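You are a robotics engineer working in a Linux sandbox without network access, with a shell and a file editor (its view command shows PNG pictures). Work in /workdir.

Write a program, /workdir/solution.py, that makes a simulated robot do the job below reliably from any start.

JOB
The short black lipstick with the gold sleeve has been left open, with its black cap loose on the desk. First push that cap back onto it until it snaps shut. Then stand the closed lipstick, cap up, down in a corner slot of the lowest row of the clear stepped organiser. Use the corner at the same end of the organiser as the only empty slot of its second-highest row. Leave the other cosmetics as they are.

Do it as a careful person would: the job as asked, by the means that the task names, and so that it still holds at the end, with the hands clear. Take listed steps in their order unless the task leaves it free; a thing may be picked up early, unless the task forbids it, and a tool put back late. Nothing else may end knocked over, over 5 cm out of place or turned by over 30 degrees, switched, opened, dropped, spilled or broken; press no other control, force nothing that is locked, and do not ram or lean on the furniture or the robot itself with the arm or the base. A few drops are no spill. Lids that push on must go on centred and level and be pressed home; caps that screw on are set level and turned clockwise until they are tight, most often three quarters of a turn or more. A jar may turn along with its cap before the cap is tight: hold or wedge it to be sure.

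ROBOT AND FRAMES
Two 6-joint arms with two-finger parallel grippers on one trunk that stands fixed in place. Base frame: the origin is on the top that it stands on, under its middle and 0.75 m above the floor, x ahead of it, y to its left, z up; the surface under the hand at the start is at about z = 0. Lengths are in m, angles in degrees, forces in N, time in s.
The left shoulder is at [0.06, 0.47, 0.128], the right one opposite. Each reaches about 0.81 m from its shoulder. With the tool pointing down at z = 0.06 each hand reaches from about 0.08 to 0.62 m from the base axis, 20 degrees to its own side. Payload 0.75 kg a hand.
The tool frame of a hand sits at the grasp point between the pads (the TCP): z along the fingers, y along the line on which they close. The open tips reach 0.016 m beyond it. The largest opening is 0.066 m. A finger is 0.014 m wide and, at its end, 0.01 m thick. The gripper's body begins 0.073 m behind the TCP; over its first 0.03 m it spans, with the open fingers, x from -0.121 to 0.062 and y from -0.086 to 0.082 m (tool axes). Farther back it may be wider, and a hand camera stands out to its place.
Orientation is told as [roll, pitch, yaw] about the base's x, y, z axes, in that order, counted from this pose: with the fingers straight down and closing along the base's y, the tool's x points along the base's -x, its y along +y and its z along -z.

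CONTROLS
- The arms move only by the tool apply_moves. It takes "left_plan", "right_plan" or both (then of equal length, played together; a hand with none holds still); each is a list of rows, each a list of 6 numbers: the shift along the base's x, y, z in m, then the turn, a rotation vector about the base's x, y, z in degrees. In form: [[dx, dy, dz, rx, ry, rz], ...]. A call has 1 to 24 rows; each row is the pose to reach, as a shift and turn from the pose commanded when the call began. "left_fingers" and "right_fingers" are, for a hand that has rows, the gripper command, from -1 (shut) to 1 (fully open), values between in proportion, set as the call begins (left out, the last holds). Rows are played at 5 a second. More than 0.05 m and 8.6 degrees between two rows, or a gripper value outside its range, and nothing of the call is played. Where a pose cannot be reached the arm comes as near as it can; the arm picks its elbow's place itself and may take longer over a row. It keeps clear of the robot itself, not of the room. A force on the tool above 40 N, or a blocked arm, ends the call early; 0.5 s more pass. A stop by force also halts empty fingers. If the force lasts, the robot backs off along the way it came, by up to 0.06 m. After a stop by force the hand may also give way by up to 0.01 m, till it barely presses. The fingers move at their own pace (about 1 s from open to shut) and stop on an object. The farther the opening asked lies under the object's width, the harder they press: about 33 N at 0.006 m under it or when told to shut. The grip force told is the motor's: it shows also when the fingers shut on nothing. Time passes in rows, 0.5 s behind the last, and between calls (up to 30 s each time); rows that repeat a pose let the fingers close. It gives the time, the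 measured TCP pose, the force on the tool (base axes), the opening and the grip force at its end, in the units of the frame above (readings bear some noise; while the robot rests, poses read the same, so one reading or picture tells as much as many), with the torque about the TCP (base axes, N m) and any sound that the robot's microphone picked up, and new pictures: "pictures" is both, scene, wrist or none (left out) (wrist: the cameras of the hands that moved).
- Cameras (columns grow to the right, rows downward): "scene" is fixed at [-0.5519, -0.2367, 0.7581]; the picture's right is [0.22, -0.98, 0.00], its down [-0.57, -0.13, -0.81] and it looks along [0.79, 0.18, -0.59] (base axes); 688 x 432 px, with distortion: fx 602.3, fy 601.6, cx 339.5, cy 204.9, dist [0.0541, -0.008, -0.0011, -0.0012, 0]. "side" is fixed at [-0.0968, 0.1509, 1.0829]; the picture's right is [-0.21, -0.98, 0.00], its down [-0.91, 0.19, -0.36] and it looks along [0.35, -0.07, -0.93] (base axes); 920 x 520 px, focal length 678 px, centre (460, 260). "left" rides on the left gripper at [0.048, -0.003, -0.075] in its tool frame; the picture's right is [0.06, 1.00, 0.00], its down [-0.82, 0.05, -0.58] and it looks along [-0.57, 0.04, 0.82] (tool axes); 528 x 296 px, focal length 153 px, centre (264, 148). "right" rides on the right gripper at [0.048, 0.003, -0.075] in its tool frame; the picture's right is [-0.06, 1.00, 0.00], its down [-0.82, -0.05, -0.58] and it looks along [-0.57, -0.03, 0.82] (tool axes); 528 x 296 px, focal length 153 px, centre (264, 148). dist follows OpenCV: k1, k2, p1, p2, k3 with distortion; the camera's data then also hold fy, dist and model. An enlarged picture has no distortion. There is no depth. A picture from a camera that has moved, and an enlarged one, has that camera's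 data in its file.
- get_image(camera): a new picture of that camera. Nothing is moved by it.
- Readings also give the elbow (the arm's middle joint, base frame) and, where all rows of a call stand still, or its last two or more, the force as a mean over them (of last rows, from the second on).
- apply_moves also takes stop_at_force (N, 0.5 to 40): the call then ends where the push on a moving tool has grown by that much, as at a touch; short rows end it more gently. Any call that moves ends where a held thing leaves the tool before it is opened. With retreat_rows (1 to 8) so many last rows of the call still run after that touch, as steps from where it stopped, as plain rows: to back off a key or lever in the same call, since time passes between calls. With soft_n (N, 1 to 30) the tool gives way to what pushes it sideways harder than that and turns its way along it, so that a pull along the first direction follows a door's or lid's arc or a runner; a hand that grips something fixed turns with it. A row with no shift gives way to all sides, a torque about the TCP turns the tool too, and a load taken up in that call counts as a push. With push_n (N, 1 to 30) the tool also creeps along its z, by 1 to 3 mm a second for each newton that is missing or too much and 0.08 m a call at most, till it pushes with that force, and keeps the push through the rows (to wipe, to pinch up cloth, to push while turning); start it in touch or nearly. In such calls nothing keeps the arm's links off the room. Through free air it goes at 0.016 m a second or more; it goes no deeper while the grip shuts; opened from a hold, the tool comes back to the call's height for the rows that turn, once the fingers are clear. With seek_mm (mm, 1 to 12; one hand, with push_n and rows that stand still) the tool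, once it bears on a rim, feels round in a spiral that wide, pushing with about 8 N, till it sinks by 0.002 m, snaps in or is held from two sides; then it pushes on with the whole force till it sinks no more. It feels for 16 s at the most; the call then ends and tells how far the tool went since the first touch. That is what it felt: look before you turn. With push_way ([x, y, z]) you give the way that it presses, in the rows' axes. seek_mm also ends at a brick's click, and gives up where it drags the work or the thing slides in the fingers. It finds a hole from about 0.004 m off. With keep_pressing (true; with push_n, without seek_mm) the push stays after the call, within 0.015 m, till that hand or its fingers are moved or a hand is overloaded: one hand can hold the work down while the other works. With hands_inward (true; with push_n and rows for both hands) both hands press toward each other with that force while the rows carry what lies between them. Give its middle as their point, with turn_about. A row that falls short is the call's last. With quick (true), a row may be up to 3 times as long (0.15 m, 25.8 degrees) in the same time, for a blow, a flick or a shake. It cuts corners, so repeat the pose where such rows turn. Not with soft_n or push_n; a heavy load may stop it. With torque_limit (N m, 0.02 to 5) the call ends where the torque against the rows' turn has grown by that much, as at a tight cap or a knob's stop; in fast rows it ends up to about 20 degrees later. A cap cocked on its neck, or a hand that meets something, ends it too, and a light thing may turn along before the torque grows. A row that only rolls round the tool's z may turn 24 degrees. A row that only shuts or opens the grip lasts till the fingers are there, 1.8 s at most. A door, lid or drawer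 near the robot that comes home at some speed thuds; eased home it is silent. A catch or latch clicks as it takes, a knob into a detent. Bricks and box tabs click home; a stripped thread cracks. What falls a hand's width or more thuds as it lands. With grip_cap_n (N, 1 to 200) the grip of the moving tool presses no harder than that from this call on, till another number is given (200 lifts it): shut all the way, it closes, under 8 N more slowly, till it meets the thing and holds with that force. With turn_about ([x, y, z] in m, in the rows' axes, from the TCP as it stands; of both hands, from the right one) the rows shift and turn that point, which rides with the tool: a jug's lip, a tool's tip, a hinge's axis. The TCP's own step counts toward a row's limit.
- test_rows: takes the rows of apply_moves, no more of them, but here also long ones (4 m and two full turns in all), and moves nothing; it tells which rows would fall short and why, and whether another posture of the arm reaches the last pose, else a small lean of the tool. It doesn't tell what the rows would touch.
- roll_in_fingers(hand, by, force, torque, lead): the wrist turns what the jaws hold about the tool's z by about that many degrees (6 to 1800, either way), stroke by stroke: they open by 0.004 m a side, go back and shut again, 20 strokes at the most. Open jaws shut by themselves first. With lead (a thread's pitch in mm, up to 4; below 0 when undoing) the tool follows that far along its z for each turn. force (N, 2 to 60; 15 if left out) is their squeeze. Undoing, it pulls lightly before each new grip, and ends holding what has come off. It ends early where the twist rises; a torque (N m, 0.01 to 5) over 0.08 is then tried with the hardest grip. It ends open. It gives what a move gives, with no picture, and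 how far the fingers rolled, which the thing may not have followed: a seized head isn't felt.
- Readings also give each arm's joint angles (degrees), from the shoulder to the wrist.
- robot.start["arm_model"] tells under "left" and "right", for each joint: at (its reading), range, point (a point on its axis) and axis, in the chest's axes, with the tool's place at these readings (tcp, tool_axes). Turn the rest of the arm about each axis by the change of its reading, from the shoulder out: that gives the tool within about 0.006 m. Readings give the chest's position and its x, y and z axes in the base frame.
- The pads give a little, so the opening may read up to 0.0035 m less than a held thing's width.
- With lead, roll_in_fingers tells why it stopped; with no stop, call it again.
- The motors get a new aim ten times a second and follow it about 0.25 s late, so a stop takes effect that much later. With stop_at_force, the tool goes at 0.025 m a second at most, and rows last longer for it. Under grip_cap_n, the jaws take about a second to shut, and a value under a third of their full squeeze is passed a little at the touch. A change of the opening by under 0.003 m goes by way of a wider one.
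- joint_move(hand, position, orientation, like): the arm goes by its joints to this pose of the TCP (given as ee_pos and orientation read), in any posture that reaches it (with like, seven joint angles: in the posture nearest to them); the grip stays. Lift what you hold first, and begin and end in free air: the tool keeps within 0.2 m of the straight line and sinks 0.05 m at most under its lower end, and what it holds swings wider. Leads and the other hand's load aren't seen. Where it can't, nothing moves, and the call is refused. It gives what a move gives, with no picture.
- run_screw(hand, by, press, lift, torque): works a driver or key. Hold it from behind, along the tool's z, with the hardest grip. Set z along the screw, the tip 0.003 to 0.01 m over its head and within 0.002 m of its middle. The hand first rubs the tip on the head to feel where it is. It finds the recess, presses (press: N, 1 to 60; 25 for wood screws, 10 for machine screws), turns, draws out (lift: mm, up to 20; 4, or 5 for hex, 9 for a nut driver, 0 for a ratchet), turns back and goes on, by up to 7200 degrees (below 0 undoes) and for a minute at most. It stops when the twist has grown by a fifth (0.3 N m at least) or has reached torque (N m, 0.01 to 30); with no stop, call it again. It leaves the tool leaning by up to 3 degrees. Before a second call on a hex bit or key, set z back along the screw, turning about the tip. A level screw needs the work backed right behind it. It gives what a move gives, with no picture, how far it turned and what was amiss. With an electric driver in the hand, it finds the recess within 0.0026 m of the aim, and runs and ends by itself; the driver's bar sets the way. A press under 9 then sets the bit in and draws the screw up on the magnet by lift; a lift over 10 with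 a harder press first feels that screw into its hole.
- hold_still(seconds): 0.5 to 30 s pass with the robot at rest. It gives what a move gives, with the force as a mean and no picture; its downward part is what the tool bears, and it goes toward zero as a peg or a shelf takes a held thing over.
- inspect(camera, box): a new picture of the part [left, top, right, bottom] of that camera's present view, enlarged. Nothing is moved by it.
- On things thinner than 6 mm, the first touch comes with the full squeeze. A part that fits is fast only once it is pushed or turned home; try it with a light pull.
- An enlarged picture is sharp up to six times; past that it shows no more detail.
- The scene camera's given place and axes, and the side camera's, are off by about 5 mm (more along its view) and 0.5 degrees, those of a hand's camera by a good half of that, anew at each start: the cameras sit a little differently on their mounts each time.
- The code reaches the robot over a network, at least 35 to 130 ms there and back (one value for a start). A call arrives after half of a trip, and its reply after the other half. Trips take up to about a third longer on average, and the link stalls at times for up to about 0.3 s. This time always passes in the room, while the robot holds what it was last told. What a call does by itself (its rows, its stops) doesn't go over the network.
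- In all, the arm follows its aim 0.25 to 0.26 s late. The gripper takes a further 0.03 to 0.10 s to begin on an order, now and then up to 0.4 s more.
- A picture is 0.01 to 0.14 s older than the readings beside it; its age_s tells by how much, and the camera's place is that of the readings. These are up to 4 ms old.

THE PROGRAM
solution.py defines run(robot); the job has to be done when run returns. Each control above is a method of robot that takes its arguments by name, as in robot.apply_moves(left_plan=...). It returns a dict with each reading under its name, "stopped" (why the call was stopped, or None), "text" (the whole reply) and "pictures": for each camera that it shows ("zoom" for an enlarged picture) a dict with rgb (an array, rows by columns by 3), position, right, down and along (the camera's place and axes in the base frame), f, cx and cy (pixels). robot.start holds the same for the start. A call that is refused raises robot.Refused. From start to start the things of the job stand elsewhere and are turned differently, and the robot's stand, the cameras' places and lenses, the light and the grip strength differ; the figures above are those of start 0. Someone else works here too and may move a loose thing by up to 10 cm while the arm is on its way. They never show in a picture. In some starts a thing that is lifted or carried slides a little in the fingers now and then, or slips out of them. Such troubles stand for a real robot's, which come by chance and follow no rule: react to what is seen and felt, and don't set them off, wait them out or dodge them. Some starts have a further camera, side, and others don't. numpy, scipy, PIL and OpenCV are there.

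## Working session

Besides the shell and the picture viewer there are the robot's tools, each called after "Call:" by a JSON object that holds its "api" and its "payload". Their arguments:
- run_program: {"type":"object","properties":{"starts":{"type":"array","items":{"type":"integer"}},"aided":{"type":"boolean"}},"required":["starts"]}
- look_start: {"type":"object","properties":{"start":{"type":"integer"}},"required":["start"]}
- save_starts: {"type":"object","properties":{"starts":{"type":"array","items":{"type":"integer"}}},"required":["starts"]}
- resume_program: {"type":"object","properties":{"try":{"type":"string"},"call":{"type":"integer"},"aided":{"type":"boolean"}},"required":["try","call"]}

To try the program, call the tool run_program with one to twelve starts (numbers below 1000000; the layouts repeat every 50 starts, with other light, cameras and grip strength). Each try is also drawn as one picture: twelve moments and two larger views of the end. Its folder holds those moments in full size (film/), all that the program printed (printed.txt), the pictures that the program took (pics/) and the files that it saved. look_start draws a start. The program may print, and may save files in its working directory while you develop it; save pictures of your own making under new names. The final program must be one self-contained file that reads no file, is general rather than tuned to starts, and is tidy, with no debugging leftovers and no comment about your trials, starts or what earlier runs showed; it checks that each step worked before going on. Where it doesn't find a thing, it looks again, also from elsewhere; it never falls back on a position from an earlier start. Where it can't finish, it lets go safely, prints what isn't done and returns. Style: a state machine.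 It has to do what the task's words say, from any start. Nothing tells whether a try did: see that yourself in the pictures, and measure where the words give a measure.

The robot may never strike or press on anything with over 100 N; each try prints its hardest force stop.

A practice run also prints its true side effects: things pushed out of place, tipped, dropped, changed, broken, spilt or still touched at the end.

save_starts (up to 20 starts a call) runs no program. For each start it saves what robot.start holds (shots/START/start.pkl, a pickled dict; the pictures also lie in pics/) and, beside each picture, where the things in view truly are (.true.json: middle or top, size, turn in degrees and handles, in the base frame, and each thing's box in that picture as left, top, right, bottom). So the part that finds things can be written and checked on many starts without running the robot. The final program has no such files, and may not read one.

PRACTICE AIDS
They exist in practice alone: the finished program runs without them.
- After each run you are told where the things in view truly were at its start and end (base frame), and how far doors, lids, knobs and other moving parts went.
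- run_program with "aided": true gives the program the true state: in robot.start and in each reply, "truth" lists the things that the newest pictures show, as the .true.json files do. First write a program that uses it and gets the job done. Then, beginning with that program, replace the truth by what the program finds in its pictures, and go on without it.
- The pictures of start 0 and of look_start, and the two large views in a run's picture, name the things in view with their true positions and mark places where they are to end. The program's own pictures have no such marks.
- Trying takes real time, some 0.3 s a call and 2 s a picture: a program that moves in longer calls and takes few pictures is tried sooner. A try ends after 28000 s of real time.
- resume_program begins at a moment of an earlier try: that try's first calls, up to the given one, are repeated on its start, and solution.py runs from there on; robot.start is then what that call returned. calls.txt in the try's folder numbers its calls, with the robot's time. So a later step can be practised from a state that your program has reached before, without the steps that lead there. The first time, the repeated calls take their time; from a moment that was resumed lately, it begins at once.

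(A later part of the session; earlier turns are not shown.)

Call:
{"api": "run_program", "payload": {"starts": [336,337,338,339,340,341,342], "aided": false}}

```text
start 336: the program ran to its end; ended at 115 s after 81 calls; force stops 0; side effects: none; picture: runs/044_start336/film.png
truly, at the start (base frame, m): black lipstick middle [0.169, -0.177, 0.014], turned -36.0 degrees; front row sixth slot top [0.35, -0.18, 0.003], turned -89.0 degrees; plastic sticker wallet middle [0.353, 0.474, 0.014], turned -72.0 degrees; canister lid middle [0.494, 0.618, 0.108], turned -30.0 degrees; purple exercise book middle [0.33, 0.442, 0.01], turned -85.0 degrees; colourful sticker magazine middle [0.351, 0.415, 0.006], turned -87.0 degrees; lower puzzle magazine middle [0.343, 0.419, 0.002], turned -87.0 degrees; white charger cord middle [0.498, 0.566, 0.039]; white charger plug middle [0.573, 0.494, 0.087], turned -131.0 degrees; lamp head middle [0.55, 0.62, 0.153], turned to -0.1 degrees (shut -15.0, open 50.0); yellow lamb figure middle [0.526, 0.424, 0.026], turned -55.0 degrees; red and white canister middle [0.494, 0.618, 0.056], turned -30.0 degrees; mint pen cap middle [0.566, 0.321, 0.13], turned -59.0 degrees; clear green box lid middle [0.592, 0.434, 0.073], turned to -0.0 degrees (shut 0.0, open 115.0); clear jar lid middle [0.584, 0.497, 0.055], turned -90.0 degrees; round hamster figure middle [0.546, 0.354, 0.048], turned -62.0 degrees
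truly, at the end (base frame, m): black lipstick middle [0.351, -0.178, 0.017], turned -38.0 degrees; front row sixth slot top [0.35, -0.18, 0.003], turned -89.0 degrees; plastic sticker wallet middle [0.353, 0.474, 0.014], turned -72.0 degrees; canister lid middle [0.494, 0.618, 0.108], turned -30.0 degrees; purple exercise book middle [0.33, 0.442, 0.01], turned -85.0 degrees; colourful sticker magazine middle [0.351, 0.415, 0.006], turned -87.0 degrees; lower puzzle magazine middle [0.343, 0.419, 0.002], turned -87.0 degrees; white charger cord middle [0.498, 0.566, 0.039]; lamp head middle [0.55, 0.62, 0.153], turned to -0.1 degrees (shut -15.0, open 50.0); white charger plug middle [0.573, 0.494, 0.087], turned -131.0 degrees; yellow lamb figure middle [0.526, 0.424, 0.026], turned -55.0 degrees; red and white canister middle [0.494, 0.618, 0.056], turned -30.0 degrees; mint pen cap middle [0.566, 0.321, 0.13], turned -59.0 degrees; clear green box lid middle [0.592, 0.434, 0.073], turned to -0.0 degrees (shut 0.0, open 115.0); clear jar lid middle [0.584, 0.497, 0.055], turned -90.0 degrees; round hamster figure middle [0.546, 0.354, 0.048], turned -62.0 degrees
truly, parts that move: lamp head turns from -15 (shut) to 50 (open) degrees: -0.1 at the start, -0.1 to -0.1 on the way, -0.1 at the end; clear green box lid turns from 0 (shut) to 115 (open) degrees: -0 at the start, -0 to -0 on the way, -0 at the end; black lipstick sleeve turns from 0 (shut) to 300 (open) degrees: -0 at the start, -0 to 0.3 on the way, -0 at the end; black lipstick bullet slides from 0 (shut) to 14 (open) mm: -0 at the start, -0 to -0 on the way, -0 at the end
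Done: the lipstick is capped and stands in the corner slot.

start 337: the program ran to its end; ended at 131 s after 87 calls; force stops 0; side effects: none; picture: runs/044_start337/film.png
truly, at the start (base frame, m): black lipstick middle [0.029, -0.251, 0.014], turned -28.0 degrees; front row sixth slot top [0.35, -0.23, 0.003], turned -89.0 degrees; square dusty pink lip gloss wand middle [0.401, -0.101, 0.079], turned -90.0 degrees; beige square lip gloss wand middle [0.427, -0.1, 0.103], turned -90.0 degrees; square mauve-pink lip gloss wand middle [0.401, -0.127, 0.078], turned -90.0 degrees; plum lip gloss wand middle [0.427, -0.122, 0.103], turned -90.0 degrees; lilac lip gloss wand middle [0.268, -0.083, 0.009], turned -6.0 degrees; coral lip gloss wand middle [0.299, -0.094, 0.007], turned 4.0 degrees; blush pink lip gloss middle [0.363, 0.0, 0.009], turned -86.0 degrees; square dusty pink lip gloss middle [0.401, -0.101, 0.054], turned -90.0 degrees; red and white lipstick middle [0.237, -0.081, 0.01], turned 174.0 degrees; dark teal lip gloss wand middle [0.427, -0.147, 0.103], turned -90.0 degrees; beige square lip gloss middle [0.427, -0.1, 0.074], turned -90.0 degrees; black-capped rosewood lip gloss wand middle [0.401, -0.155, 0.078], turned -90.0 degrees; slim nude lip gloss middle [0.364, -0.074, 0.007], turned -83.0 degrees; lilac lip gloss middle [0.266, -0.105, 0.008], turned -6.0 degrees
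truly, at the end (base frame, m): black lipstick middle [0.351, -0.228, 0.017], turned -55.0 degrees; front row sixth slot top [0.351, -0.23, 0.003], turned -89.0 degrees; plastic sticker wallet middle [0.353, 0.424, 0.014], turned -72.0 degrees; yellow lip gloss middle [0.328, -0.328, 0.011], turned -102.0 degrees; purple exercise book middle [0.33, 0.392, 0.01], turned -85.0 degrees; yellow lip gloss wand middle [0.349, -0.332, 0.011], turned -102.0 degrees; brick-red lip gloss wand middle [0.428, -0.23, 0.095], turned -90.0 degrees; pale pink flowered lip gloss middle [0.335, -0.306, 0.009], turned -101.0 degrees; colourful sticker magazine middle [0.351, 0.365, 0.006], turned -87.0 degrees; lower puzzle magazine middle [0.343, 0.369, 0.002], turned -87.0 degrees; pale pink flowered lip gloss wand middle [0.354, -0.31, 0.009], turned -101.0 degrees; green mouse mat middle [0.412, -0.464, 0.001], turned -93.0 degrees; black lipstick cap middle [0.351, -0.228, 0.052], turned -98.0 degrees; deep coral capsule lip gloss middle [0.315, -0.283, 0.008], turned -101.0 degrees; deep coral capsule lip gloss wand middle [0.345, -0.289, 0.008], turned -101.0 degrees; powder compact catch middle [0.378, -0.547, 0.01], slid to -0.0 (shut 0.0, open 0.002)
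truly, parts that move: black lipstick sleeve turns from 0 (shut) to 300 (open) degrees: -0 at the start, -0 to 0.4 on the way, 0.4 at the end; black lipstick bullet slides from 0 (shut) to 14 (open) mm: -0 at the start, -0 to -0 on the way, 0 at the end; lamp head turns from -15 (shut) to 50 (open) degrees: -0.1 at the start, -0.1 to -0.1 on the way, -0.1 at the end; powder compact catch slides from 0 (shut) to 2 (open) mm: -0 at the start, -0 to -0 on the way, -0 at the end
Done: the lipstick is capped and stands in the corner slot.

start 338: the program ran to its end; ended at 189 s after 175 calls; force stops 0; side effects: none; picture: runs/044_start338/film.png
truly, at the start (base frame, m): black lipstick middle [0.016, -0.103, 0.014], turned 116.0 degrees; front row sixth slot top [0.3, -0.18, 0.003], turned -89.0 degrees; lamp head middle [0.5, 0.62, 0.153], turned to -0.1 degrees (shut -15.0, open 50.0); canister lid middle [0.444, 0.618, 0.108], turned -30.0 degrees; white charger plug middle [0.523, 0.494, 0.087], turned -131.0 degrees; black sunglasses middle [0.498, -0.431, 0.094], turned -98.0 degrees; mint pen cap middle [0.516, 0.321, 0.13], turned -59.0 degrees; clear green box lid middle [0.542, 0.434, 0.073], turned to -0.0 degrees (shut 0.0, open 115.0); sweet tub lid middle [0.401, -0.58, 0.109], turned -128.0 degrees; small wire sunglasses middle [0.478, -0.381, 0.065], turned -90.0 degrees; white charger cord middle [0.448, 0.566, 0.039]; clear jar lid middle [0.534, 0.497, 0.055], turned -90.0 degrees; green-capped pen cap middle [0.502, 0.292, 0.123], turned -59.0 degrees; yellow lamb figure middle [0.476, 0.424, 0.026], turned -55.0 degrees; grey-blue glasses sleeve middle [0.543, -0.395, 0.122], turned -90.0 degrees; plastic sticker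 wallet middle [0.303, 0.474, 0.014], turned -72.0 degrees
truly, at the end (base frame, m): black lipstick middle [0.299, -0.18, 0.017], turned 77.0 degrees; front row sixth slot top [0.3, -0.18, 0.003], turned -89.0 degrees; lamp head middle [0.5, 0.62, 0.153], turned to -0.1 degrees (shut -15.0, open 50.0); canister lid middle [0.444, 0.618, 0.108], turned -30.0 degrees; white charger plug middle [0.523, 0.494, 0.087], turned -131.0 degrees; mint pen cap middle [0.516, 0.321, 0.13], turned -59.0 degrees; clear green box lid middle [0.542, 0.434, 0.073], turned to -0.0 degrees (shut 0.0, open 115.0); white charger cord middle [0.448, 0.566, 0.039]; clear jar lid middle [0.534, 0.497, 0.055], turned -90.0 degrees; sweet tub lid middle [0.401, -0.58, 0.109], turned -128.0 degrees; green-capped pen cap middle [0.502, 0.292, 0.123], turned -59.0 degrees; yellow lamb figure middle [0.476, 0.424, 0.026], turned -55.0 degrees; plastic sticker wallet middle [0.303, 0.474, 0.014], turned -72.0 degrees; red and white canister middle [0.444, 0.618, 0.056], turned -30.0 degrees; black sunglasses middle [0.498, -0.431, 0.094], turned -98.0 degrees; round hamster figure middle [0.496, 0.354, 0.048], turned -62.0 degrees
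truly, parts that move: lamp head turns from -15 (shut) to 50 (open) degrees: -0.1 at the start, -0.1 to -0.1 on the way, -0.1 at the end; clear green box lid turns from 0 (shut) to 115 (open) degrees: -0 at the start, -0 to -0 on the way, -0 at the end; black lipstick sleeve turns from 0 (shut) to 300 (open) degrees: -0 at the start, -0 to 4.8 on the way, 4.7 at the end; black lipstick bullet slides from 0 (shut) to 14 (open) mm: -0 at the start, -0 to -0 on the way, -0 at the end
lower: the lipstick would not go down into the slot
Done: the lipstick is capped and stands in the corner slot.

start 339: the program ran to its end; ended at 127 s after 82 calls; force stops 0; side effects: none; picture: runs/044_start339/film.png
truly, at the start (base frame, m): black lipstick middle [0.088, -0.179, 0.014], turned -29.0 degrees; front row sixth slot top [0.3, -0.23, 0.003], turned -89.0 degrees; beige square lip gloss wand middle [0.377, -0.1, 0.103], turned -90.0 degrees; square dusty pink lip gloss wand middle [0.351, -0.101, 0.079], turned -90.0 degrees; plum lip gloss wand middle [0.377, -0.122, 0.103], turned -90.0 degrees; square mauve-pink lip gloss wand middle [0.351, -0.127, 0.078], turned -90.0 degrees; beige square lip gloss middle [0.377, -0.1, 0.074], turned -90.0 degrees; dark teal lip gloss wand middle [0.377, -0.147, 0.103], turned -90.0 degrees; blush pink lip gloss middle [0.313, 0.0, 0.009], turned -86.0 degrees; square dusty pink lip gloss middle [0.351, -0.101, 0.054], turned -90.0 degrees; black-capped rosewood lip gloss wand middle [0.351, -0.155, 0.078], turned -90.0 degrees; plum lip gloss middle [0.377, -0.122, 0.075], turned -90.0 degrees; blush pink lip gloss wand middle [0.332, 0.002, 0.009], turned -86.0 degrees; square mauve-pink lip gloss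 middle [0.351, -0.127, 0.054], turned -90.0 degrees; slim nude lip gloss middle [0.314, -0.074, 0.007], turned -83.0 degrees; coral lip gloss wand middle [0.249, -0.094, 0.007], turned 4.0 degrees
truly, at the end (base frame, m): black lipstick middle [0.301, -0.229, 0.017], turned -43.0 degrees; front row sixth slot top [0.3, -0.23, 0.003], turned -89.0 degrees; brick-red lip gloss wand middle [0.378, -0.23, 0.095], turned -90.0 degrees; plastic sticker wallet middle [0.303, 0.424, 0.014], turned -72.0 degrees; small wire sunglasses middle [0.478, -0.431, 0.065], turned -90.0 degrees; yellow lip gloss wand middle [0.299, -0.332, 0.011], turned -102.0 degrees; purple exercise book middle [0.28, 0.392, 0.01], turned -85.0 degrees; black sunglasses middle [0.498, -0.481, 0.094], turned -98.0 degrees; canister lid middle [0.444, 0.568, 0.108], turned -30.0 degrees; yellow lip gloss middle [0.278, -0.328, 0.011], turned -102.0 degrees; green mouse mat middle [0.362, -0.464, 0.001], turned -93.0 degrees; colourful sticker magazine middle [0.301, 0.365, 0.006], turned -87.0 degrees; pale pink flowered lip gloss wand middle [0.304, -0.31, 0.009], turned -101.0 degrees; lower puzzle magazine middle [0.293, 0.369, 0.002], turned -87.0 degrees; pale pink flowered lip gloss middle [0.285, -0.306, 0.009], turned -101.0 degrees; pink pearl lip gloss wand middle [0.352, -0.205, 0.077], turned -90.0 degrees
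truly, parts that move: pale pink basket left handle turns from 0 (shut) to 104 (open) degrees: -0 at the start, -0 to -0 on the way, -0 at the end; black lipstick sleeve turns from 0 (shut) to 300 (open) degrees: -0 at the start, -0 to 0.1 on the way, -0 at the end; black lipstick bullet slides from 0 (shut) to 14 (open) mm: -0 at the start, -0 to -0 on the way, -0 at the end
Done: the lipstick is capped and stands in the corner slot.

start 340: the program ran to its end; ended at 227 s after 314 calls; force stops 0; side effects: none; picture: runs/044_start340/film.png
truly, at the start (base frame, m): black lipstick middle [0.007, -0.244, 0.014], turned -180.0 degrees; front row sixth slot top [0.3, -0.18, 0.003], turned -89.0 degrees; beige square lip gloss wand middle [0.377, -0.05, 0.103], turned -90.0 degrees; square dusty pink lip gloss wand middle [0.351, -0.051, 0.079], turned -90.0 degrees; plum lip gloss wand middle [0.377, -0.072, 0.103], turned -90.0 degrees; square mauve-pink lip gloss wand middle [0.351, -0.077, 0.078], turned -90.0 degrees; dark teal lip gloss wand middle [0.377, -0.097, 0.103], turned -90.0 degrees; black-capped rosewood lip gloss wand middle [0.351, -0.105, 0.078], turned -90.0 degrees; beige square lip gloss middle [0.377, -0.05, 0.074], turned -90.0 degrees; square dusty pink lip gloss middle [0.351, -0.051, 0.054], turned -90.0 degrees; pink rosette lip gloss wand middle [0.377, -0.124, 0.102], turned -90.0 degrees; plum lip gloss middle [0.377, -0.072, 0.075], turned -90.0 degrees; black-capped terracotta lip gloss wand middle [0.352, -0.131, 0.078], turned -90.0 degrees; square mauve-pink lip gloss middle [0.351, -0.077, 0.054], turned -90.0 degrees; dark teal lip gloss middle [0.377, -0.097, 0.075], turned -90.0 degrees;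 black-capped rosewood lip gloss middle [0.351, -0.105, 0.052], turned -90.0 degrees
truly, at the end (base frame, m): black lipstick middle [0.299, -0.18, 0.017], turned 152.0 degrees; front row sixth slot top [0.3, -0.18, 0.003], turned -89.0 degrees; sweet tub lid middle [0.401, -0.58, 0.109], turned -128.0 degrees; black sunglasses middle [0.498, -0.431, 0.094], turned -98.0 degrees; powder compact lid middle [0.35, -0.516, 0.025], turned to 0.1 degrees (shut 0.0, open 100.0); powder compact catch middle [0.328, -0.497, 0.01], slid to -0.0 (shut 0.0, open 0.002); cream jar lid middle [0.248, -0.573, 0.05], turned -115.0 degrees; small wire sunglasses middle [0.478, -0.381, 0.065], turned -90.0 degrees; plastic sticker wallet middle [0.303, 0.474, 0.014], turned -72.0 degrees; purple exercise book middle [0.28, 0.442, 0.01], turned -85.0 degrees; green mouse mat middle [0.362, -0.414, 0.001], turned -93.0 degrees; colourful sticker magazine middle [0.301, 0.415, 0.006], turned -87.0 degrees; lower puzzle magazine middle [0.293, 0.419, 0.002], turned -87.0 degrees; pink piglet powder compact middle [0.35, -0.516, 0.008], turned -132.0 degrees; mint pen cap middle [0.516, 0.321, 0.13], turned -59.0 degrees; green-capped pen cap middle [0.502, 0.292, 0.123], turned -59.0 degrees
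truly, parts that move: grey-blue click pen button slides from 0 (shut) to 5 (open) mm: -0 at the start, -0 to -0 on the way, -0 at the end; white and lime pen button slides from 0 (shut) to 5 (open) mm: -0 at the start, -0 to -0 on the way, -0 at the end; black lipstick sleeve turns from 0 (shut) to 300 (open) degrees: -0 at the start, -0 to 3.1 on the way, 3.1 at the end; black lipstick bullet slides from 0 (shut) to 14 (open) mm: -0 at the start, -0 to 0.1 on the way, 0.1 at the end; powder compact lid turns from 0 (shut) to 100 (open) degrees: 0.1 at the start, 0.1 to 0.1 on the way, 0.1 at the end; powder compact catch slides from 0 (shut) to 2 (open) mm: -0 at the start, -0 to -0 on the way, -0 at the end
Done: the lipstick is capped and stands in the corner slot.

start 341: the program ran to its end; ended at 115 s after 79 calls; force stops 0; side effects: none; picture: runs/044_start341/film.png
truly, at the start (base frame, m): black lipstick middle [0.098, -0.256, 0.014], turned -164.0 degrees; front row sixth slot top [0.35, -0.18, 0.003], turned -89.0 degrees; canister lid middle [0.494, 0.618, 0.108], turned -30.0 degrees; plastic sticker wallet middle [0.353, 0.474, 0.014], turned -72.0 degrees; brick-red lip gloss wand middle [0.428, -0.18, 0.095], turned -90.0 degrees; lamp head middle [0.55, 0.62, 0.153], turned to -0.1 degrees (shut -15.0, open 50.0); purple exercise book middle [0.33, 0.442, 0.01], turned -85.0 degrees; yellow lip gloss middle [0.328, -0.278, 0.011], turned -102.0 degrees; white charger plug middle [0.573, 0.494, 0.087], turned -131.0 degrees; colourful sticker magazine middle [0.351, 0.415, 0.006], turned -87.0 degrees; yellow lip gloss wand middle [0.349, -0.282, 0.011], turned -102.0 degrees; white charger cord middle [0.498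, 0.566, 0.039]; lower puzzle magazine middle [0.343, 0.419, 0.002], turned -87.0 degrees; pale pink flowered lip gloss middle [0.335, -0.256, 0.009], turned -101.0 degrees; mint pen cap middle [0.566, 0.321, 0.13], turned -59.0 degrees; pale pink flowered lip gloss wand middle [0.354, -0.26, 0.009], turned -101.0 degrees
truly, at the end (base frame, m): black lipstick middle [0.352, -0.179, 0.017], turned 176.0 degrees; front row sixth slot top [0.35, -0.18, 0.003], turned -89.0 degrees; canister lid middle [0.494, 0.618, 0.108], turned -30.0 degrees; plastic sticker wallet middle [0.353, 0.474, 0.014], turned -72.0 degrees; lamp head middle [0.55, 0.62, 0.153], turned to -0.1 degrees (shut -15.0, open 50.0); purple exercise book middle [0.33, 0.442, 0.01], turned -85.0 degrees; white charger plug middle [0.573, 0.494, 0.087], turned -131.0 degrees; colourful sticker magazine middle [0.351, 0.415, 0.006], turned -87.0 degrees; white charger cord middle [0.498, 0.566, 0.039]; lower puzzle magazine middle [0.343, 0.419, 0.002], turned -87.0 degrees; cream jar lid middle [0.298, -0.573, 0.05], turned -115.0 degrees; mint pen cap middle [0.566, 0.321, 0.13], turned -59.0 degrees; yellow lamb figure middle [0.526, 0.424, 0.026], turned -55.0 degrees; clear green box lid middle [0.592, 0.434, 0.073], turned to -0.0 degrees (shut 0.0, open 115.0); red and white canister middle [0.494, 0.618, 0.056], turned -30.0 degrees; sweet tub lid middle [0.451, -0.58, 0.109], turned -128.0 degrees
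truly, parts that move: lamp head turns from -15 (shut) to 50 (open) degrees: -0.1 at the start, -0.1 to -0.1 on the way, -0.1 at the end; black lipstick sleeve turns from 0 (shut) to 300 (open) degrees: -0 at the start, -0 to 1.8 on the way, 0.6 at the end; black lipstick bullet slides from 0 (shut) to 14 (open) mm: -0 at the start, -0 to 0.1 on the way, 0 at the end; clear green box lid turns from 0 (shut) to 115 (open) degrees: -0 at the start, -0 to -0 on the way, -0 at the end
Done: the lipstick is capped and stands in the corner slot.

start 342: the program ran to its end; ended at 144 s after 122 calls; force stops 0; side effects: none; picture: runs/044_start342/film.png
truly, at the start (base frame, m): black lipstick middle [0.013, -0.206, 0.014], turned 140.0 degrees; front row sixth slot top [0.3, -0.18, 0.003], turned -89.0 degrees; lamp head middle [0.5, 0.62, 0.153], turned to -0.1 degrees (shut -15.0, open 50.0); canister lid middle [0.444, 0.618, 0.108], turned -30.0 degrees; white charger plug middle [0.523, 0.494, 0.087], turned -131.0 degrees; mint pen cap middle [0.516, 0.321, 0.13], turned -59.0 degrees; black sunglasses middle [0.498, -0.431, 0.094], turned -98.0 degrees; short black pen cap middle [0.531, 0.325, 0.123], turned -58.0 degrees; clear green box lid middle [0.542, 0.434, 0.073], turned to -0.0 degrees (shut 0.0, open 115.0); small wire sunglasses middle [0.478, -0.381, 0.065], turned -90.0 degrees; sweet tub lid middle [0.401, -0.58, 0.109], turned -128.0 degrees; green-capped pen cap middle [0.502, 0.292, 0.123], turned -59.0 degrees; clear jar lid middle [0.534, 0.497, 0.055], turned -90.0 degrees; white charger cord middle [0.448, 0.566, 0.039]; grey-blue glasses sleeve middle [0.543, -0.395, 0.122], turned -90.0 degrees; yellow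 lamb figure middle [0.476, 0.424, 0.026], turned -55.0 degrees
truly, at the end (base frame, m): black lipstick middle [0.3, -0.179, 0.017], turned 105.0 degrees; front row sixth slot top [0.3, -0.18, 0.003], turned -89.0 degrees; lamp head middle [0.5, 0.62, 0.153], turned to -0.1 degrees (shut -15.0, open 50.0); canister lid middle [0.444, 0.618, 0.108], turned -30.0 degrees; white charger plug middle [0.523, 0.494, 0.087], turned -131.0 degrees; mint pen cap middle [0.516, 0.321, 0.13], turned -59.0 degrees; sweet tub lid middle [0.401, -0.58, 0.109], turned -128.0 degrees; short black pen cap middle [0.531, 0.325, 0.123], turned -58.0 degrees; clear green box lid middle [0.542, 0.434, 0.073], turned to -0.0 degrees (shut 0.0, open 115.0); green-capped pen cap middle [0.502, 0.292, 0.123], turned -59.0 degrees; clear jar lid middle [0.534, 0.497, 0.055], turned -90.0 degrees; white charger cord middle [0.448, 0.566, 0.039]; black sunglasses middle [0.498, -0.431, 0.094], turned -98.0 degrees; powder compact lid middle [0.35, -0.516, 0.025], turned to 0.1 degrees (shut 0.0, open 100.0); yellow lamb figure middle [0.476, 0.424, 0.026], turned -55.0 degrees; powder compact catch middle [0.328, -0.497, 0.01], slid to -0.0 (shut 0.0, open 0.002)
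truly, parts that move: lamp head turns from -15 (shut) to 50 (open) degrees: -0.1 at the start, -0.1 to -0.1 on the way, -0.1 at the end; clear green box lid turns from 0 (shut) to 115 (open) degrees: -0 at the start, -0 to -0 on the way, -0 at the end; black lipstick sleeve turns from 0 (shut) to 300 (open) degrees: -0 at the start, -0 to 1.5 on the way, 0.2 at the end; black lipstick bullet slides from 0 (shut) to 14 (open) mm: -0 at the start, -0 to 0.1 on the way, 0 at the end; powder compact lid turns from 0 (shut) to 100 (open) degrees: 0.1 at the start, 0.1 to 0.1 on the way, 0.1 at the end; powder compact catch slides from 0 (shut) to 2 (open) mm: -0 at the start, -0 to -0 on the way, -0 at the end
Done: the lipstick is capped and stands in the corner slot.
```

Call:
{"api": "run_program", "payload": {"starts": [343,344,345,346,347,348,349], "aided": false}}

```text
start 343: the program ran to its end; ended at 112 s after 78 calls; force stops 0; side effects: none; picture: runs/045_start343/film.png
truly, at the start (base frame, m): black lipstick middle [0.155, -0.153, 0.014], turned 83.0 degrees; front row sixth slot top [0.35, -0.18, 0.003], turned -89.0 degrees; canister lid middle [0.494, 0.618, 0.108], turned -30.0 degrees; plastic sticker wallet middle [0.353, 0.474, 0.014], turned -72.0 degrees; purple exercise book middle [0.33, 0.442, 0.01], turned -85.0 degrees; colourful sticker magazine middle [0.351, 0.415, 0.006], turned -87.0 degrees; lamp head middle [0.55, 0.62, 0.153], turned to -0.1 degrees (shut -15.0, open 50.0); white charger cord middle [0.498, 0.566, 0.039]; white charger plug middle [0.573, 0.494, 0.087], turned -131.0 degrees; lower puzzle magazine middle [0.343, 0.419, 0.002], turned -87.0 degrees; yellow lamb figure middle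 [0.526, 0.424, 0.026], turned -55.0 degrees; mint pen cap middle [0.566, 0.321, 0.13], turned -59.0 degrees; cream jar lid middle [0.298, -0.573, 0.05], turned -115.0 degrees; red and white canister middle [0.494, 0.618, 0.056], turned -30.0 degrees; clear green box lid middle [0.592, 0.434, 0.073], turned to -0.0 degrees (shut 0.0, open 115.0); clear jar lid middle [0.584, 0.497, 0.055], turned -90.0 degrees
truly, at the end (base frame, m): black lipstick middle [0.351, -0.179, 0.017], turned 82.0 degrees; front row sixth slot top [0.35, -0.18, 0.003], turned -89.0 degrees; canister lid middle [0.494, 0.618, 0.108], turned -30.0 degrees; plastic sticker wallet middle [0.353, 0.474, 0.014], turned -72.0 degrees; purple exercise book middle [0.33, 0.442, 0.01], turned -85.0 degrees; colourful sticker magazine middle [0.351, 0.415, 0.006], turned -87.0 degrees; lamp head middle [0.55, 0.62, 0.153], turned to -0.1 degrees (shut -15.0, open 50.0); white charger cord middle [0.498, 0.566, 0.039]; lower puzzle magazine middle [0.343, 0.419, 0.002], turned -87.0 degrees; white charger plug middle [0.573, 0.494, 0.087], turned -131.0 degrees; yellow lamb figure middle [0.526, 0.424, 0.026], turned -55.0 degrees; mint pen cap middle [0.566, 0.321, 0.13], turned -59.0 degrees; red and white canister middle [0.494, 0.618, 0.056], turned -30.0 degrees; clear green box lid middle [0.592, 0.434, 0.073], turned to -0.0 degrees (shut 0.0, open 115.0); clear jar lid middle [0.584, 0.497, 0.055], turned -90.0 degrees; short black pen cap middle [0.581, 0.325, 0.123], turned -58.0 degrees
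truly, parts that move: lamp head turns from -15 (shut) to 50 (open) degrees: -0.1 at the start, -0.1 to -0.1 on the way, -0.1 at the end; clear green box lid turns from 0 (shut) to 115 (open) degrees: -0 at the start, -0 to -0 on the way, -0 at the end; black lipstick sleeve turns from 0 (shut) to 300 (open) degrees: -0 at the start, -0 to 0.2 on the way, -0 at the end; black lipstick bullet slides from 0 (shut) to 14 (open) mm: -0 at the start, -0 to -0 on the way, -0 at the end
Done: the lipstick is capped and stands in the corner slot.

start 344: the program ran to its end; ended at 131 s after 103 calls; force stops 0; side effects: none; picture: runs/045_start344/film.png
truly, at the start (base frame, m): black lipstick middle [0.099, -0.104, 0.014], turned 138.0 degrees; front row sixth slot top [0.3, -0.18, 0.003], turned -89.0 degrees; white charger plug middle [0.523, 0.494, 0.087], turned -131.0 degrees; canister lid middle [0.444, 0.618, 0.108], turned -30.0 degrees; lamp head middle [0.5, 0.62, 0.153], turned to -0.1 degrees (shut -15.0, open 50.0); white charger cord middle [0.448, 0.566, 0.039]; clear green box lid middle [0.542, 0.434, 0.073], turned to -0.0 degrees (shut 0.0, open 115.0); yellow lamb figure middle [0.476, 0.424, 0.026], turned -55.0 degrees; mint pen cap middle [0.516, 0.321, 0.13], turned -59.0 degrees; clear jar lid middle [0.534, 0.497, 0.055], turned -90.0 degrees; plastic sticker wallet middle [0.303, 0.474, 0.014], turned -72.0 degrees; short black pen cap middle [0.531, 0.325, 0.123], turned -58.0 degrees; round hamster figure middle [0.496, 0.354, 0.048], turned -62.0 degrees; green-capped pen cap middle [0.502, 0.292, 0.123], turned -59.0 degrees; red and white canister middle [0.444, 0.618, 0.056], turned -30.0 degrees; colourful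 sticker magazine middle [0.301, 0.415, 0.006], turned -87.0 degrees
truly, at the end (base frame, m): black lipstick middle [0.3, -0.18, 0.017], turned 110.0 degrees; front row sixth slot top [0.3, -0.18, 0.003], turned -89.0 degrees; white charger plug middle [0.523, 0.494, 0.087], turned -131.0 degrees; canister lid middle [0.444, 0.618, 0.108], turned -30.0 degrees; lamp head middle [0.5, 0.62, 0.153], turned to -0.1 degrees (shut -15.0, open 50.0); white charger cord middle [0.448, 0.566, 0.039]; clear green box lid middle [0.542, 0.434, 0.073], turned to -0.0 degrees (shut 0.0, open 115.0); yellow lamb figure middle [0.476, 0.424, 0.026], turned -55.0 degrees; mint pen cap middle [0.516, 0.321, 0.13], turned -59.0 degrees; clear jar lid middle [0.534, 0.497, 0.055], turned -90.0 degrees; short black pen cap middle [0.531, 0.325, 0.123], turned -58.0 degrees; plastic sticker wallet middle [0.303, 0.474, 0.014], turned -72.0 degrees; round hamster figure middle [0.496, 0.354, 0.048], turned -62.0 degrees; green-capped pen cap middle [0.502, 0.292, 0.123], turned -59.0 degrees; red and white canister middle [0.444, 0.618, 0.056], turned -30.0 degrees; colourful sticker magazine middle [0.301, 0.415, 0.006], turned -87.0 degrees
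truly, parts that move: lamp head turns from -15 (shut) to 50 (open) degrees: -0.1 at the start, -0.1 to -0.1 on the way, -0.1 at the end; clear green box lid turns from 0 (shut) to 115 (open) degrees: -0 at the start, -0 to -0 on the way, -0 at the end; black lipstick sleeve turns from 0 (shut) to 300 (open) degrees: -0 at the start, -0 to 0.8 on the way, -0 at the end; black lipstick bullet slides from 0 (shut) to 14 (open) mm: -0 at the start, -0 to -0 on the way, -0 at the end
Done: the lipstick is capped and stands in the corner slot.

start 345: the program ran to its end; ended at 120 s after 84 calls; force stops 0; side effects: none; picture: runs/045_start345/film.png
truly, at the start (base frame, m): black lipstick middle [0.065, -0.099, 0.014], turned 90.0 degrees; front row sixth slot top [0.35, -0.18, 0.003], turned -89.0 degrees; square dusty pink lip gloss wand middle [0.401, -0.051, 0.079], turned -90.0 degrees; beige square lip gloss wand middle [0.427, -0.05, 0.103], turned -90.0 degrees; square mauve-pink lip gloss wand middle [0.401, -0.077, 0.078], turned -90.0 degrees; plum lip gloss wand middle [0.427, -0.072, 0.103], turned -90.0 degrees; black-capped rosewood lip gloss wand middle [0.401, -0.105, 0.078], turned -90.0 degrees; dark teal lip gloss wand middle [0.427, -0.097, 0.103], turned -90.0 degrees; lilac lip gloss wand middle [0.268, -0.033, 0.009], turned -6.0 degrees; coral lip gloss wand middle [0.299, -0.044, 0.007], turned 4.0 degrees; square dusty pink lip gloss middle [0.401, -0.051, 0.054], turned -90.0 degrees; black-capped terracotta lip gloss wand middle [0.402, -0.131, 0.078], turned -90.0 degrees; red and white lipstick middle [0.237, -0.031, 0.01], turned 174.0 degrees; lilac lip gloss middle [0.266, -0.055, 0.008], turned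 -6.0 degrees; pink rosette lip gloss wand middle [0.427, -0.124, 0.102], turned -90.0 degrees; beige square lip gloss middle [0.427, -0.05, 0.074], turned -90.0 degrees
truly, at the end (base frame, m): black lipstick middle [0.35, -0.179, 0.017], turned 52.0 degrees; front row sixth slot top [0.351, -0.18, 0.003], turned -89.0 degrees; cream jar lid middle [0.298, -0.573, 0.05], turned -115.0 degrees; purple exercise book middle [0.33, 0.442, 0.01], turned -85.0 degrees; sweet tub lid middle [0.451, -0.58, 0.109], turned -128.0 degrees; plastic sticker wallet middle [0.353, 0.474, 0.014], turned -72.0 degrees; powder compact catch middle [0.378, -0.497, 0.01], slid to -0.0 (shut 0.0, open 0.002); powder compact lid middle [0.4, -0.516, 0.025], turned to 0.1 degrees (shut 0.0, open 100.0); colourful sticker magazine middle [0.351, 0.415, 0.006], turned -87.0 degrees; lower puzzle magazine middle [0.343, 0.419, 0.002], turned -87.0 degrees; green mouse mat middle [0.412, -0.414, 0.001], turned -93.0 degrees; white cream jar middle [0.298, -0.573, 0.027], turned -115.0 degrees; pink piglet powder compact middle [0.4, -0.516, 0.008], turned -132.0 degrees; yellow lip gloss middle [0.328, -0.278, 0.011], turned -102.0 degrees; yellow lip gloss wand middle [0.349, -0.282, 0.011], turned -102.0 degrees; black sunglasses middle [0.548, -0.431, 0.094], turned -98.0 degrees
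truly, parts that move: powder compact lid turns from 0 (shut) to 100 (open) degrees: 0.1 at the start, 0.1 to 0.1 on the way, 0.1 at the end; black lipstick sleeve turns from 0 (shut) to 300 (open) degrees: -0 at the start, -0 to 0.6 on the way, 0 at the end; black lipstick bullet slides from 0 (shut) to 14 (open) mm: -0 at the start, -0 to -0 on the way, 0 at the end; powder compact catch slides from 0 (shut) to 2 (open) mm: -0 at the start, -0 to -0 on the way, -0 at the end
Done: the lipstick is capped and stands in the corner slot.

start 346: the program ran to its end; ended at 115 s after 76 calls; force stops 0; side effects: none; picture: runs/045_start346/film.png
truly, at the start (base frame, m): black lipstick middle [0.121, -0.272, 0.014], turned -93.0 degrees; front row sixth slot top [0.35, -0.18, 0.003], turned -89.0 degrees; square dusty pink lip gloss wand middle [0.401, -0.051, 0.079], turned -90.0 degrees; beige square lip gloss wand middle [0.427, -0.05, 0.103], turned -90.0 degrees; square mauve-pink lip gloss wand middle [0.401, -0.077, 0.078], turned -90.0 degrees; plum lip gloss wand middle [0.427, -0.072, 0.103], turned -90.0 degrees; black-capped rosewood lip gloss wand middle [0.401, -0.105, 0.078], turned -90.0 degrees; dark teal lip gloss wand middle [0.427, -0.097, 0.103], turned -90.0 degrees; lilac lip gloss wand middle [0.268, -0.033, 0.009], turned -6.0 degrees; coral lip gloss wand middle [0.299, -0.044, 0.007], turned 4.0 degrees; square dusty pink lip gloss middle [0.401, -0.051, 0.054], turned -90.0 degrees; beige square lip gloss middle [0.427, -0.05, 0.074], turned -90.0 degrees; red and white lipstick middle [0.237, -0.031, 0.01], turned 174.0 degrees; lilac lip gloss middle [0.266, -0.055, 0.008], turned -6.0 degrees; square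 mauve-pink lip gloss middle [0.401, -0.077, 0.054], turned -90.0 degrees; black-capped terracotta lip gloss wand middle [0.402, -0.131, 0.078], turned -90.0 degrees
truly, at the end (base frame, m): black lipstick middle [0.351, -0.178, 0.017], turned -94.0 degrees; front row sixth slot top [0.35, -0.18, 0.003], turned -89.0 degrees; cream jar lid middle [0.298, -0.573, 0.05], turned -115.0 degrees; purple exercise book middle [0.33, 0.442, 0.01], turned -85.0 degrees; plastic sticker wallet middle [0.353, 0.474, 0.014], turned -72.0 degrees; colourful sticker magazine middle [0.351, 0.415, 0.006], turned -87.0 degrees; powder compact catch middle [0.378, -0.497, 0.01], slid to -0.0 (shut 0.0, open 0.002); lower puzzle magazine middle [0.343, 0.419, 0.002], turned -87.0 degrees; powder compact lid middle [0.4, -0.516, 0.025], turned to 0.1 degrees (shut 0.0, open 100.0); green mouse mat middle [0.412, -0.414, 0.001], turned -93.0 degrees; white cream jar middle [0.298, -0.573, 0.027], turned -115.0 degrees; pink piglet powder compact middle [0.4, -0.516, 0.008], turned -132.0 degrees; yellow lip gloss middle [0.328, -0.278, 0.011], turned -102.0 degrees; yellow lip gloss wand middle [0.349, -0.282, 0.011], turned -102.0 degrees; black sunglasses middle [0.548, -0.431, 0.094], turned -98.0 degrees; small wire sunglasses middle [0.528, -0.381, 0.065], turned -90.0 degrees
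truly, parts that move: powder compact lid turns from 0 (shut) to 100 (open) degrees: 0.1 at the start, 0.1 to 0.1 on the way, 0.1 at the end; powder compact catch slides from 0 (shut) to 2 (open) mm: -0 at the start, -0 to -0 on the way, -0 at the end; black lipstick sleeve turns from 0 (shut) to 300 (open) degrees: -0 at the start, -0 to 2.9 on the way, 2.9 at the end; black lipstick bullet slides from 0 (shut) to 14 (open) mm: -0 at the start, -0 to 0.1 on the way, 0.1 at the end
Done: the lipstick is capped and stands in the corner slot.

start 347: the program ran to its end; ended at 118 s after 83 calls; force stops 0; side effects: none; picture: runs/045_start347/film.png
truly, at the start (base frame, m): black lipstick middle [0.041, -0.212, 0.014], turned -67.0 degrees; front row sixth slot top [0.35, -0.23, 0.003], turned -89.0 degrees; square dusty pink lip gloss wand middle [0.401, -0.101, 0.079], turned -90.0 degrees; beige square lip gloss wand middle [0.427, -0.1, 0.103], turned -90.0 degrees; square mauve-pink lip gloss wand middle [0.401, -0.127, 0.078], turned -90.0 degrees; plum lip gloss wand middle [0.427, -0.122, 0.103], turned -90.0 degrees; lilac lip gloss wand middle [0.268, -0.083, 0.009], turned -6.0 degrees; blush pink lip gloss middle [0.363, 0.0, 0.009], turned -86.0 degrees; coral lip gloss wand middle [0.299, -0.094, 0.007], turned 4.0 degrees; square dusty pink lip gloss middle [0.401, -0.101, 0.054], turned -90.0 degrees; red and white lipstick middle [0.237, -0.081, 0.01], turned 174.0 degrees; beige square lip gloss middle [0.427, -0.1, 0.074], turned -90.0 degrees; dark teal lip gloss wand middle [0.427, -0.147, 0.103], turned -90.0 degrees; black-capped rosewood lip gloss wand middle [0.401, -0.155, 0.078], turned -90.0 degrees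; slim nude lip gloss middle [0.364, -0.074, 0.007], turned -83.0 degrees; blush pink lip gloss wand middle [0.382, 0.002, 0.009], turned -86.0 degrees
truly, at the end (base frame, m): black lipstick middle [0.351, -0.23, 0.017], turned -93.0 degrees; front row sixth slot top [0.35, -0.23, 0.003], turned -89.0 degrees; plastic sticker wallet middle [0.353, 0.424, 0.014], turned -72.0 degrees; purple exercise book middle [0.33, 0.392, 0.01], turned -85.0 degrees; yellow lip gloss middle [0.328, -0.328, 0.011], turned -102.0 degrees; yellow lip gloss wand middle [0.349, -0.332, 0.011], turned -102.0 degrees; brick-red lip gloss wand middle [0.428, -0.23, 0.095], turned -90.0 degrees; colourful sticker magazine middle [0.351, 0.365, 0.006], turned -87.0 degrees; pale pink flowered lip gloss middle [0.335, -0.306, 0.009], turned -101.0 degrees; lower puzzle magazine middle [0.343, 0.369, 0.002], turned -87.0 degrees; pale pink flowered lip gloss wand middle [0.354, -0.31, 0.009], turned -101.0 degrees; black lipstick cap middle [0.351, -0.23, 0.052], turned -100.0 degrees; deep coral capsule lip gloss middle [0.315, -0.283, 0.008], turned -101.0 degrees; green mouse mat middle [0.412, -0.464, 0.001], turned -93.0 degrees; deep coral capsule lip gloss wand middle [0.345, -0.289, 0.008], turned -101.0 degrees; pink pearl lip gloss wand middle [0.402, -0.205, 0.077], turned -90.0 degrees
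truly, parts that move: black lipstick sleeve turns from 0 (shut) to 300 (open) degrees: -0 at the start, -0 to 3.7 on the way, 3.6 at the end; black lipstick bullet slides from 0 (shut) to 14 (open) mm: -0 at the start, -0 to 0.2 on the way, 0.2 at the end
Done: the lipstick is capped and stands in the corner slot.

start 348: the program ran to its end; ended at 114 s after 77 calls; force stops 0; side effects: none; picture: runs/045_start348/film.png
truly, at the start (base frame, m): black lipstick middle [0.048, -0.136, 0.014], turned 39.0 degrees; front row sixth slot top [0.35, -0.18, 0.003], turned -89.0 degrees; canister lid middle [0.494, 0.618, 0.108], turned -30.0 degrees; lamp head middle [0.55, 0.62, 0.153], turned to -0.1 degrees (shut -15.0, open 50.0); sweet tub lid middle [0.451, -0.58, 0.109], turned -128.0 degrees; plastic sticker wallet middle [0.353, 0.474, 0.014], turned -72.0 degrees; white charger plug middle [0.573, 0.494, 0.087], turned -131.0 degrees; mint pen cap middle [0.566, 0.321, 0.13], turned -59.0 degrees; purple exercise book middle [0.33, 0.442, 0.01], turned -85.0 degrees; white charger cord middle [0.498, 0.566, 0.039]; colourful sticker magazine middle [0.351, 0.415, 0.006], turned -87.0 degrees; black sunglasses middle [0.548, -0.431, 0.094], turned -98.0 degrees; cream jar lid middle [0.298, -0.573, 0.05], turned -115.0 degrees; powder compact lid middle [0.4, -0.516, 0.025], turned to 0.1 degrees (shut 0.0, open 100.0); lower puzzle magazine middle [0.343, 0.419, 0.002], turned -87.0 degrees; short black pen cap middle [0.581, 0.325, 0.123], turned -58.0 degrees
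truly, at the end (base frame, m): black lipstick middle [0.351, -0.179, 0.017], turned 19.0 degrees; front row sixth slot top [0.35, -0.18, 0.003], turned -89.0 degrees; canister lid middle [0.494, 0.618, 0.108], turned -30.0 degrees; lamp head middle [0.55, 0.62, 0.153], turned to -0.1 degrees (shut -15.0, open 50.0); plastic sticker wallet middle [0.353, 0.474, 0.014], turned -72.0 degrees; cream jar lid middle [0.298, -0.573, 0.05], turned -115.0 degrees; white charger plug middle [0.573, 0.494, 0.087], turned -131.0 degrees; mint pen cap middle [0.566, 0.321, 0.13], turned -59.0 degrees; purple exercise book middle [0.33, 0.442, 0.01], turned -85.0 degrees; white charger cord middle [0.498, 0.566, 0.039]; sweet tub lid middle [0.451, -0.58, 0.109], turned -128.0 degrees; colourful sticker magazine middle [0.351, 0.415, 0.006], turned -87.0 degrees; powder compact catch middle [0.378, -0.497, 0.01], slid to -0.0 (shut 0.0, open 0.002); powder compact lid middle [0.4, -0.516, 0.025], turned to 0.1 degrees (shut 0.0, open 100.0); lower puzzle magazine middle [0.343, 0.419, 0.002], turned -87.0 degrees; short black pen cap middle [0.581, 0.325, 0.123], turned -58.0 degrees
truly, parts that move: lamp head turns from -15 (shut) to 50 (open) degrees: -0.1 at the start, -0.1 to -0.1 on the way, -0.1 at the end; powder compact lid turns from 0 (shut) to 100 (open) degrees: 0.1 at the start, 0.1 to 0.1 on the way, 0.1 at the end; black lipstick sleeve turns from 0 (shut) to 300 (open) degrees: -0 at the start, -0 to 3.4 on the way, 3.4 at the end; black lipstick bullet slides from 0 (shut) to 14 (open) mm: -0 at the start, -0 to 0.1 on the way, 0.1 at the end; powder compact catch slides from 0 (shut) to 2 (open) mm: -0 at the start, -0 to -0 on the way, -0 at the end
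Done: the lipstick is capped and stands in the corner slot.

start 349: the program ran to its end; ended at 128 s after 95 calls; force stops 0; side effects: none; picture: runs/045_start349/film.png
truly, at the start (base frame, m): black lipstick middle [0.092, -0.144, 0.014], turned -161.0 degrees; front row sixth slot top [0.35, -0.18, 0.003], turned -89.0 degrees; square dusty pink lip gloss wand middle [0.401, -0.051, 0.079], turned -90.0 degrees; beige square lip gloss wand middle [0.427, -0.05, 0.103], turned -90.0 degrees; square mauve-pink lip gloss wand middle [0.401, -0.077, 0.078], turned -90.0 degrees; plum lip gloss wand middle [0.427, -0.072, 0.103], turned -90.0 degrees; black-capped rosewood lip gloss wand middle [0.401, -0.105, 0.078], turned -90.0 degrees; dark teal lip gloss wand middle [0.427, -0.097, 0.103], turned -90.0 degrees; lilac lip gloss wand middle [0.268, -0.033, 0.009], turned -6.0 degrees; coral lip gloss wand middle [0.299, -0.044, 0.007], turned 4.0 degrees; red and white lipstick middle [0.237, -0.031, 0.01], turned 174.0 degrees; square dusty pink lip gloss middle [0.401, -0.051, 0.054], turned -90.0 degrees; lilac lip gloss middle [0.266, -0.055, 0.008], turned -6.0 degrees; beige square lip gloss middle [0.427, -0.05, 0.074], turned -90.0 degrees; black-capped terracotta lip gloss wand middle [0.402, -0.131, 0.078], turned -90.0 degrees; coral lip gloss middle [0.301, -0.068, 0.007], turned 4.0 degrees
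truly, at the end (base frame, m): black lipstick middle [0.349, -0.181, 0.017], turned -175.0 degrees; front row sixth slot top [0.35, -0.18, 0.003], turned -89.0 degrees; cream jar lid middle [0.298, -0.573, 0.05], turned -115.0 degrees; purple exercise book middle [0.33, 0.442, 0.01], turned -85.0 degrees; sweet tub lid middle [0.451, -0.58, 0.109], turned -128.0 degrees; plastic sticker wallet middle [0.353, 0.474, 0.014], turned -72.0 degrees; colourful sticker magazine middle [0.351, 0.415, 0.006], turned -87.0 degrees; powder compact catch middle [0.378, -0.497, 0.01], slid to -0.0 (shut 0.0, open 0.002); lower puzzle magazine middle [0.343, 0.419, 0.002], turned -87.0 degrees; powder compact lid middle [0.4, -0.516, 0.025], turned to 0.1 degrees (shut 0.0, open 100.0); green mouse mat middle [0.412, -0.414, 0.001], turned -93.0 degrees; white cream jar middle [0.298, -0.573, 0.027], turned -115.0 degrees; yellow lip gloss middle [0.328, -0.278, 0.011], turned -102.0 degrees; pink piglet powder compact middle [0.4, -0.516, 0.008], turned -132.0 degrees; yellow lip gloss wand middle [0.349, -0.282, 0.011], turned -102.0 degrees; black sunglasses middle [0.548, -0.431, 0.094], turned -98.0 degrees
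truly, parts that move: powder compact catch slides from 0 (shut) to 2 (open) mm: -0 at the start, -0 to -0 on the way, -0 at the end; powder compact lid turns from 0 (shut) to 100 (open) degrees: 0.1 at the start, 0.1 to 0.1 on the way, 0.1 at the end; black lipstick sleeve turns from 0 (shut) to 300 (open) degrees: -0 at the start, -0 to -0 on the way, -0 at the end; black lipstick bullet slides from 0 (shut) to 14 (open) mm: -0 at the start, -0 to -0 on the way, -0 at the end
Done: the lipstick is capped and stands in the corner slot.
```

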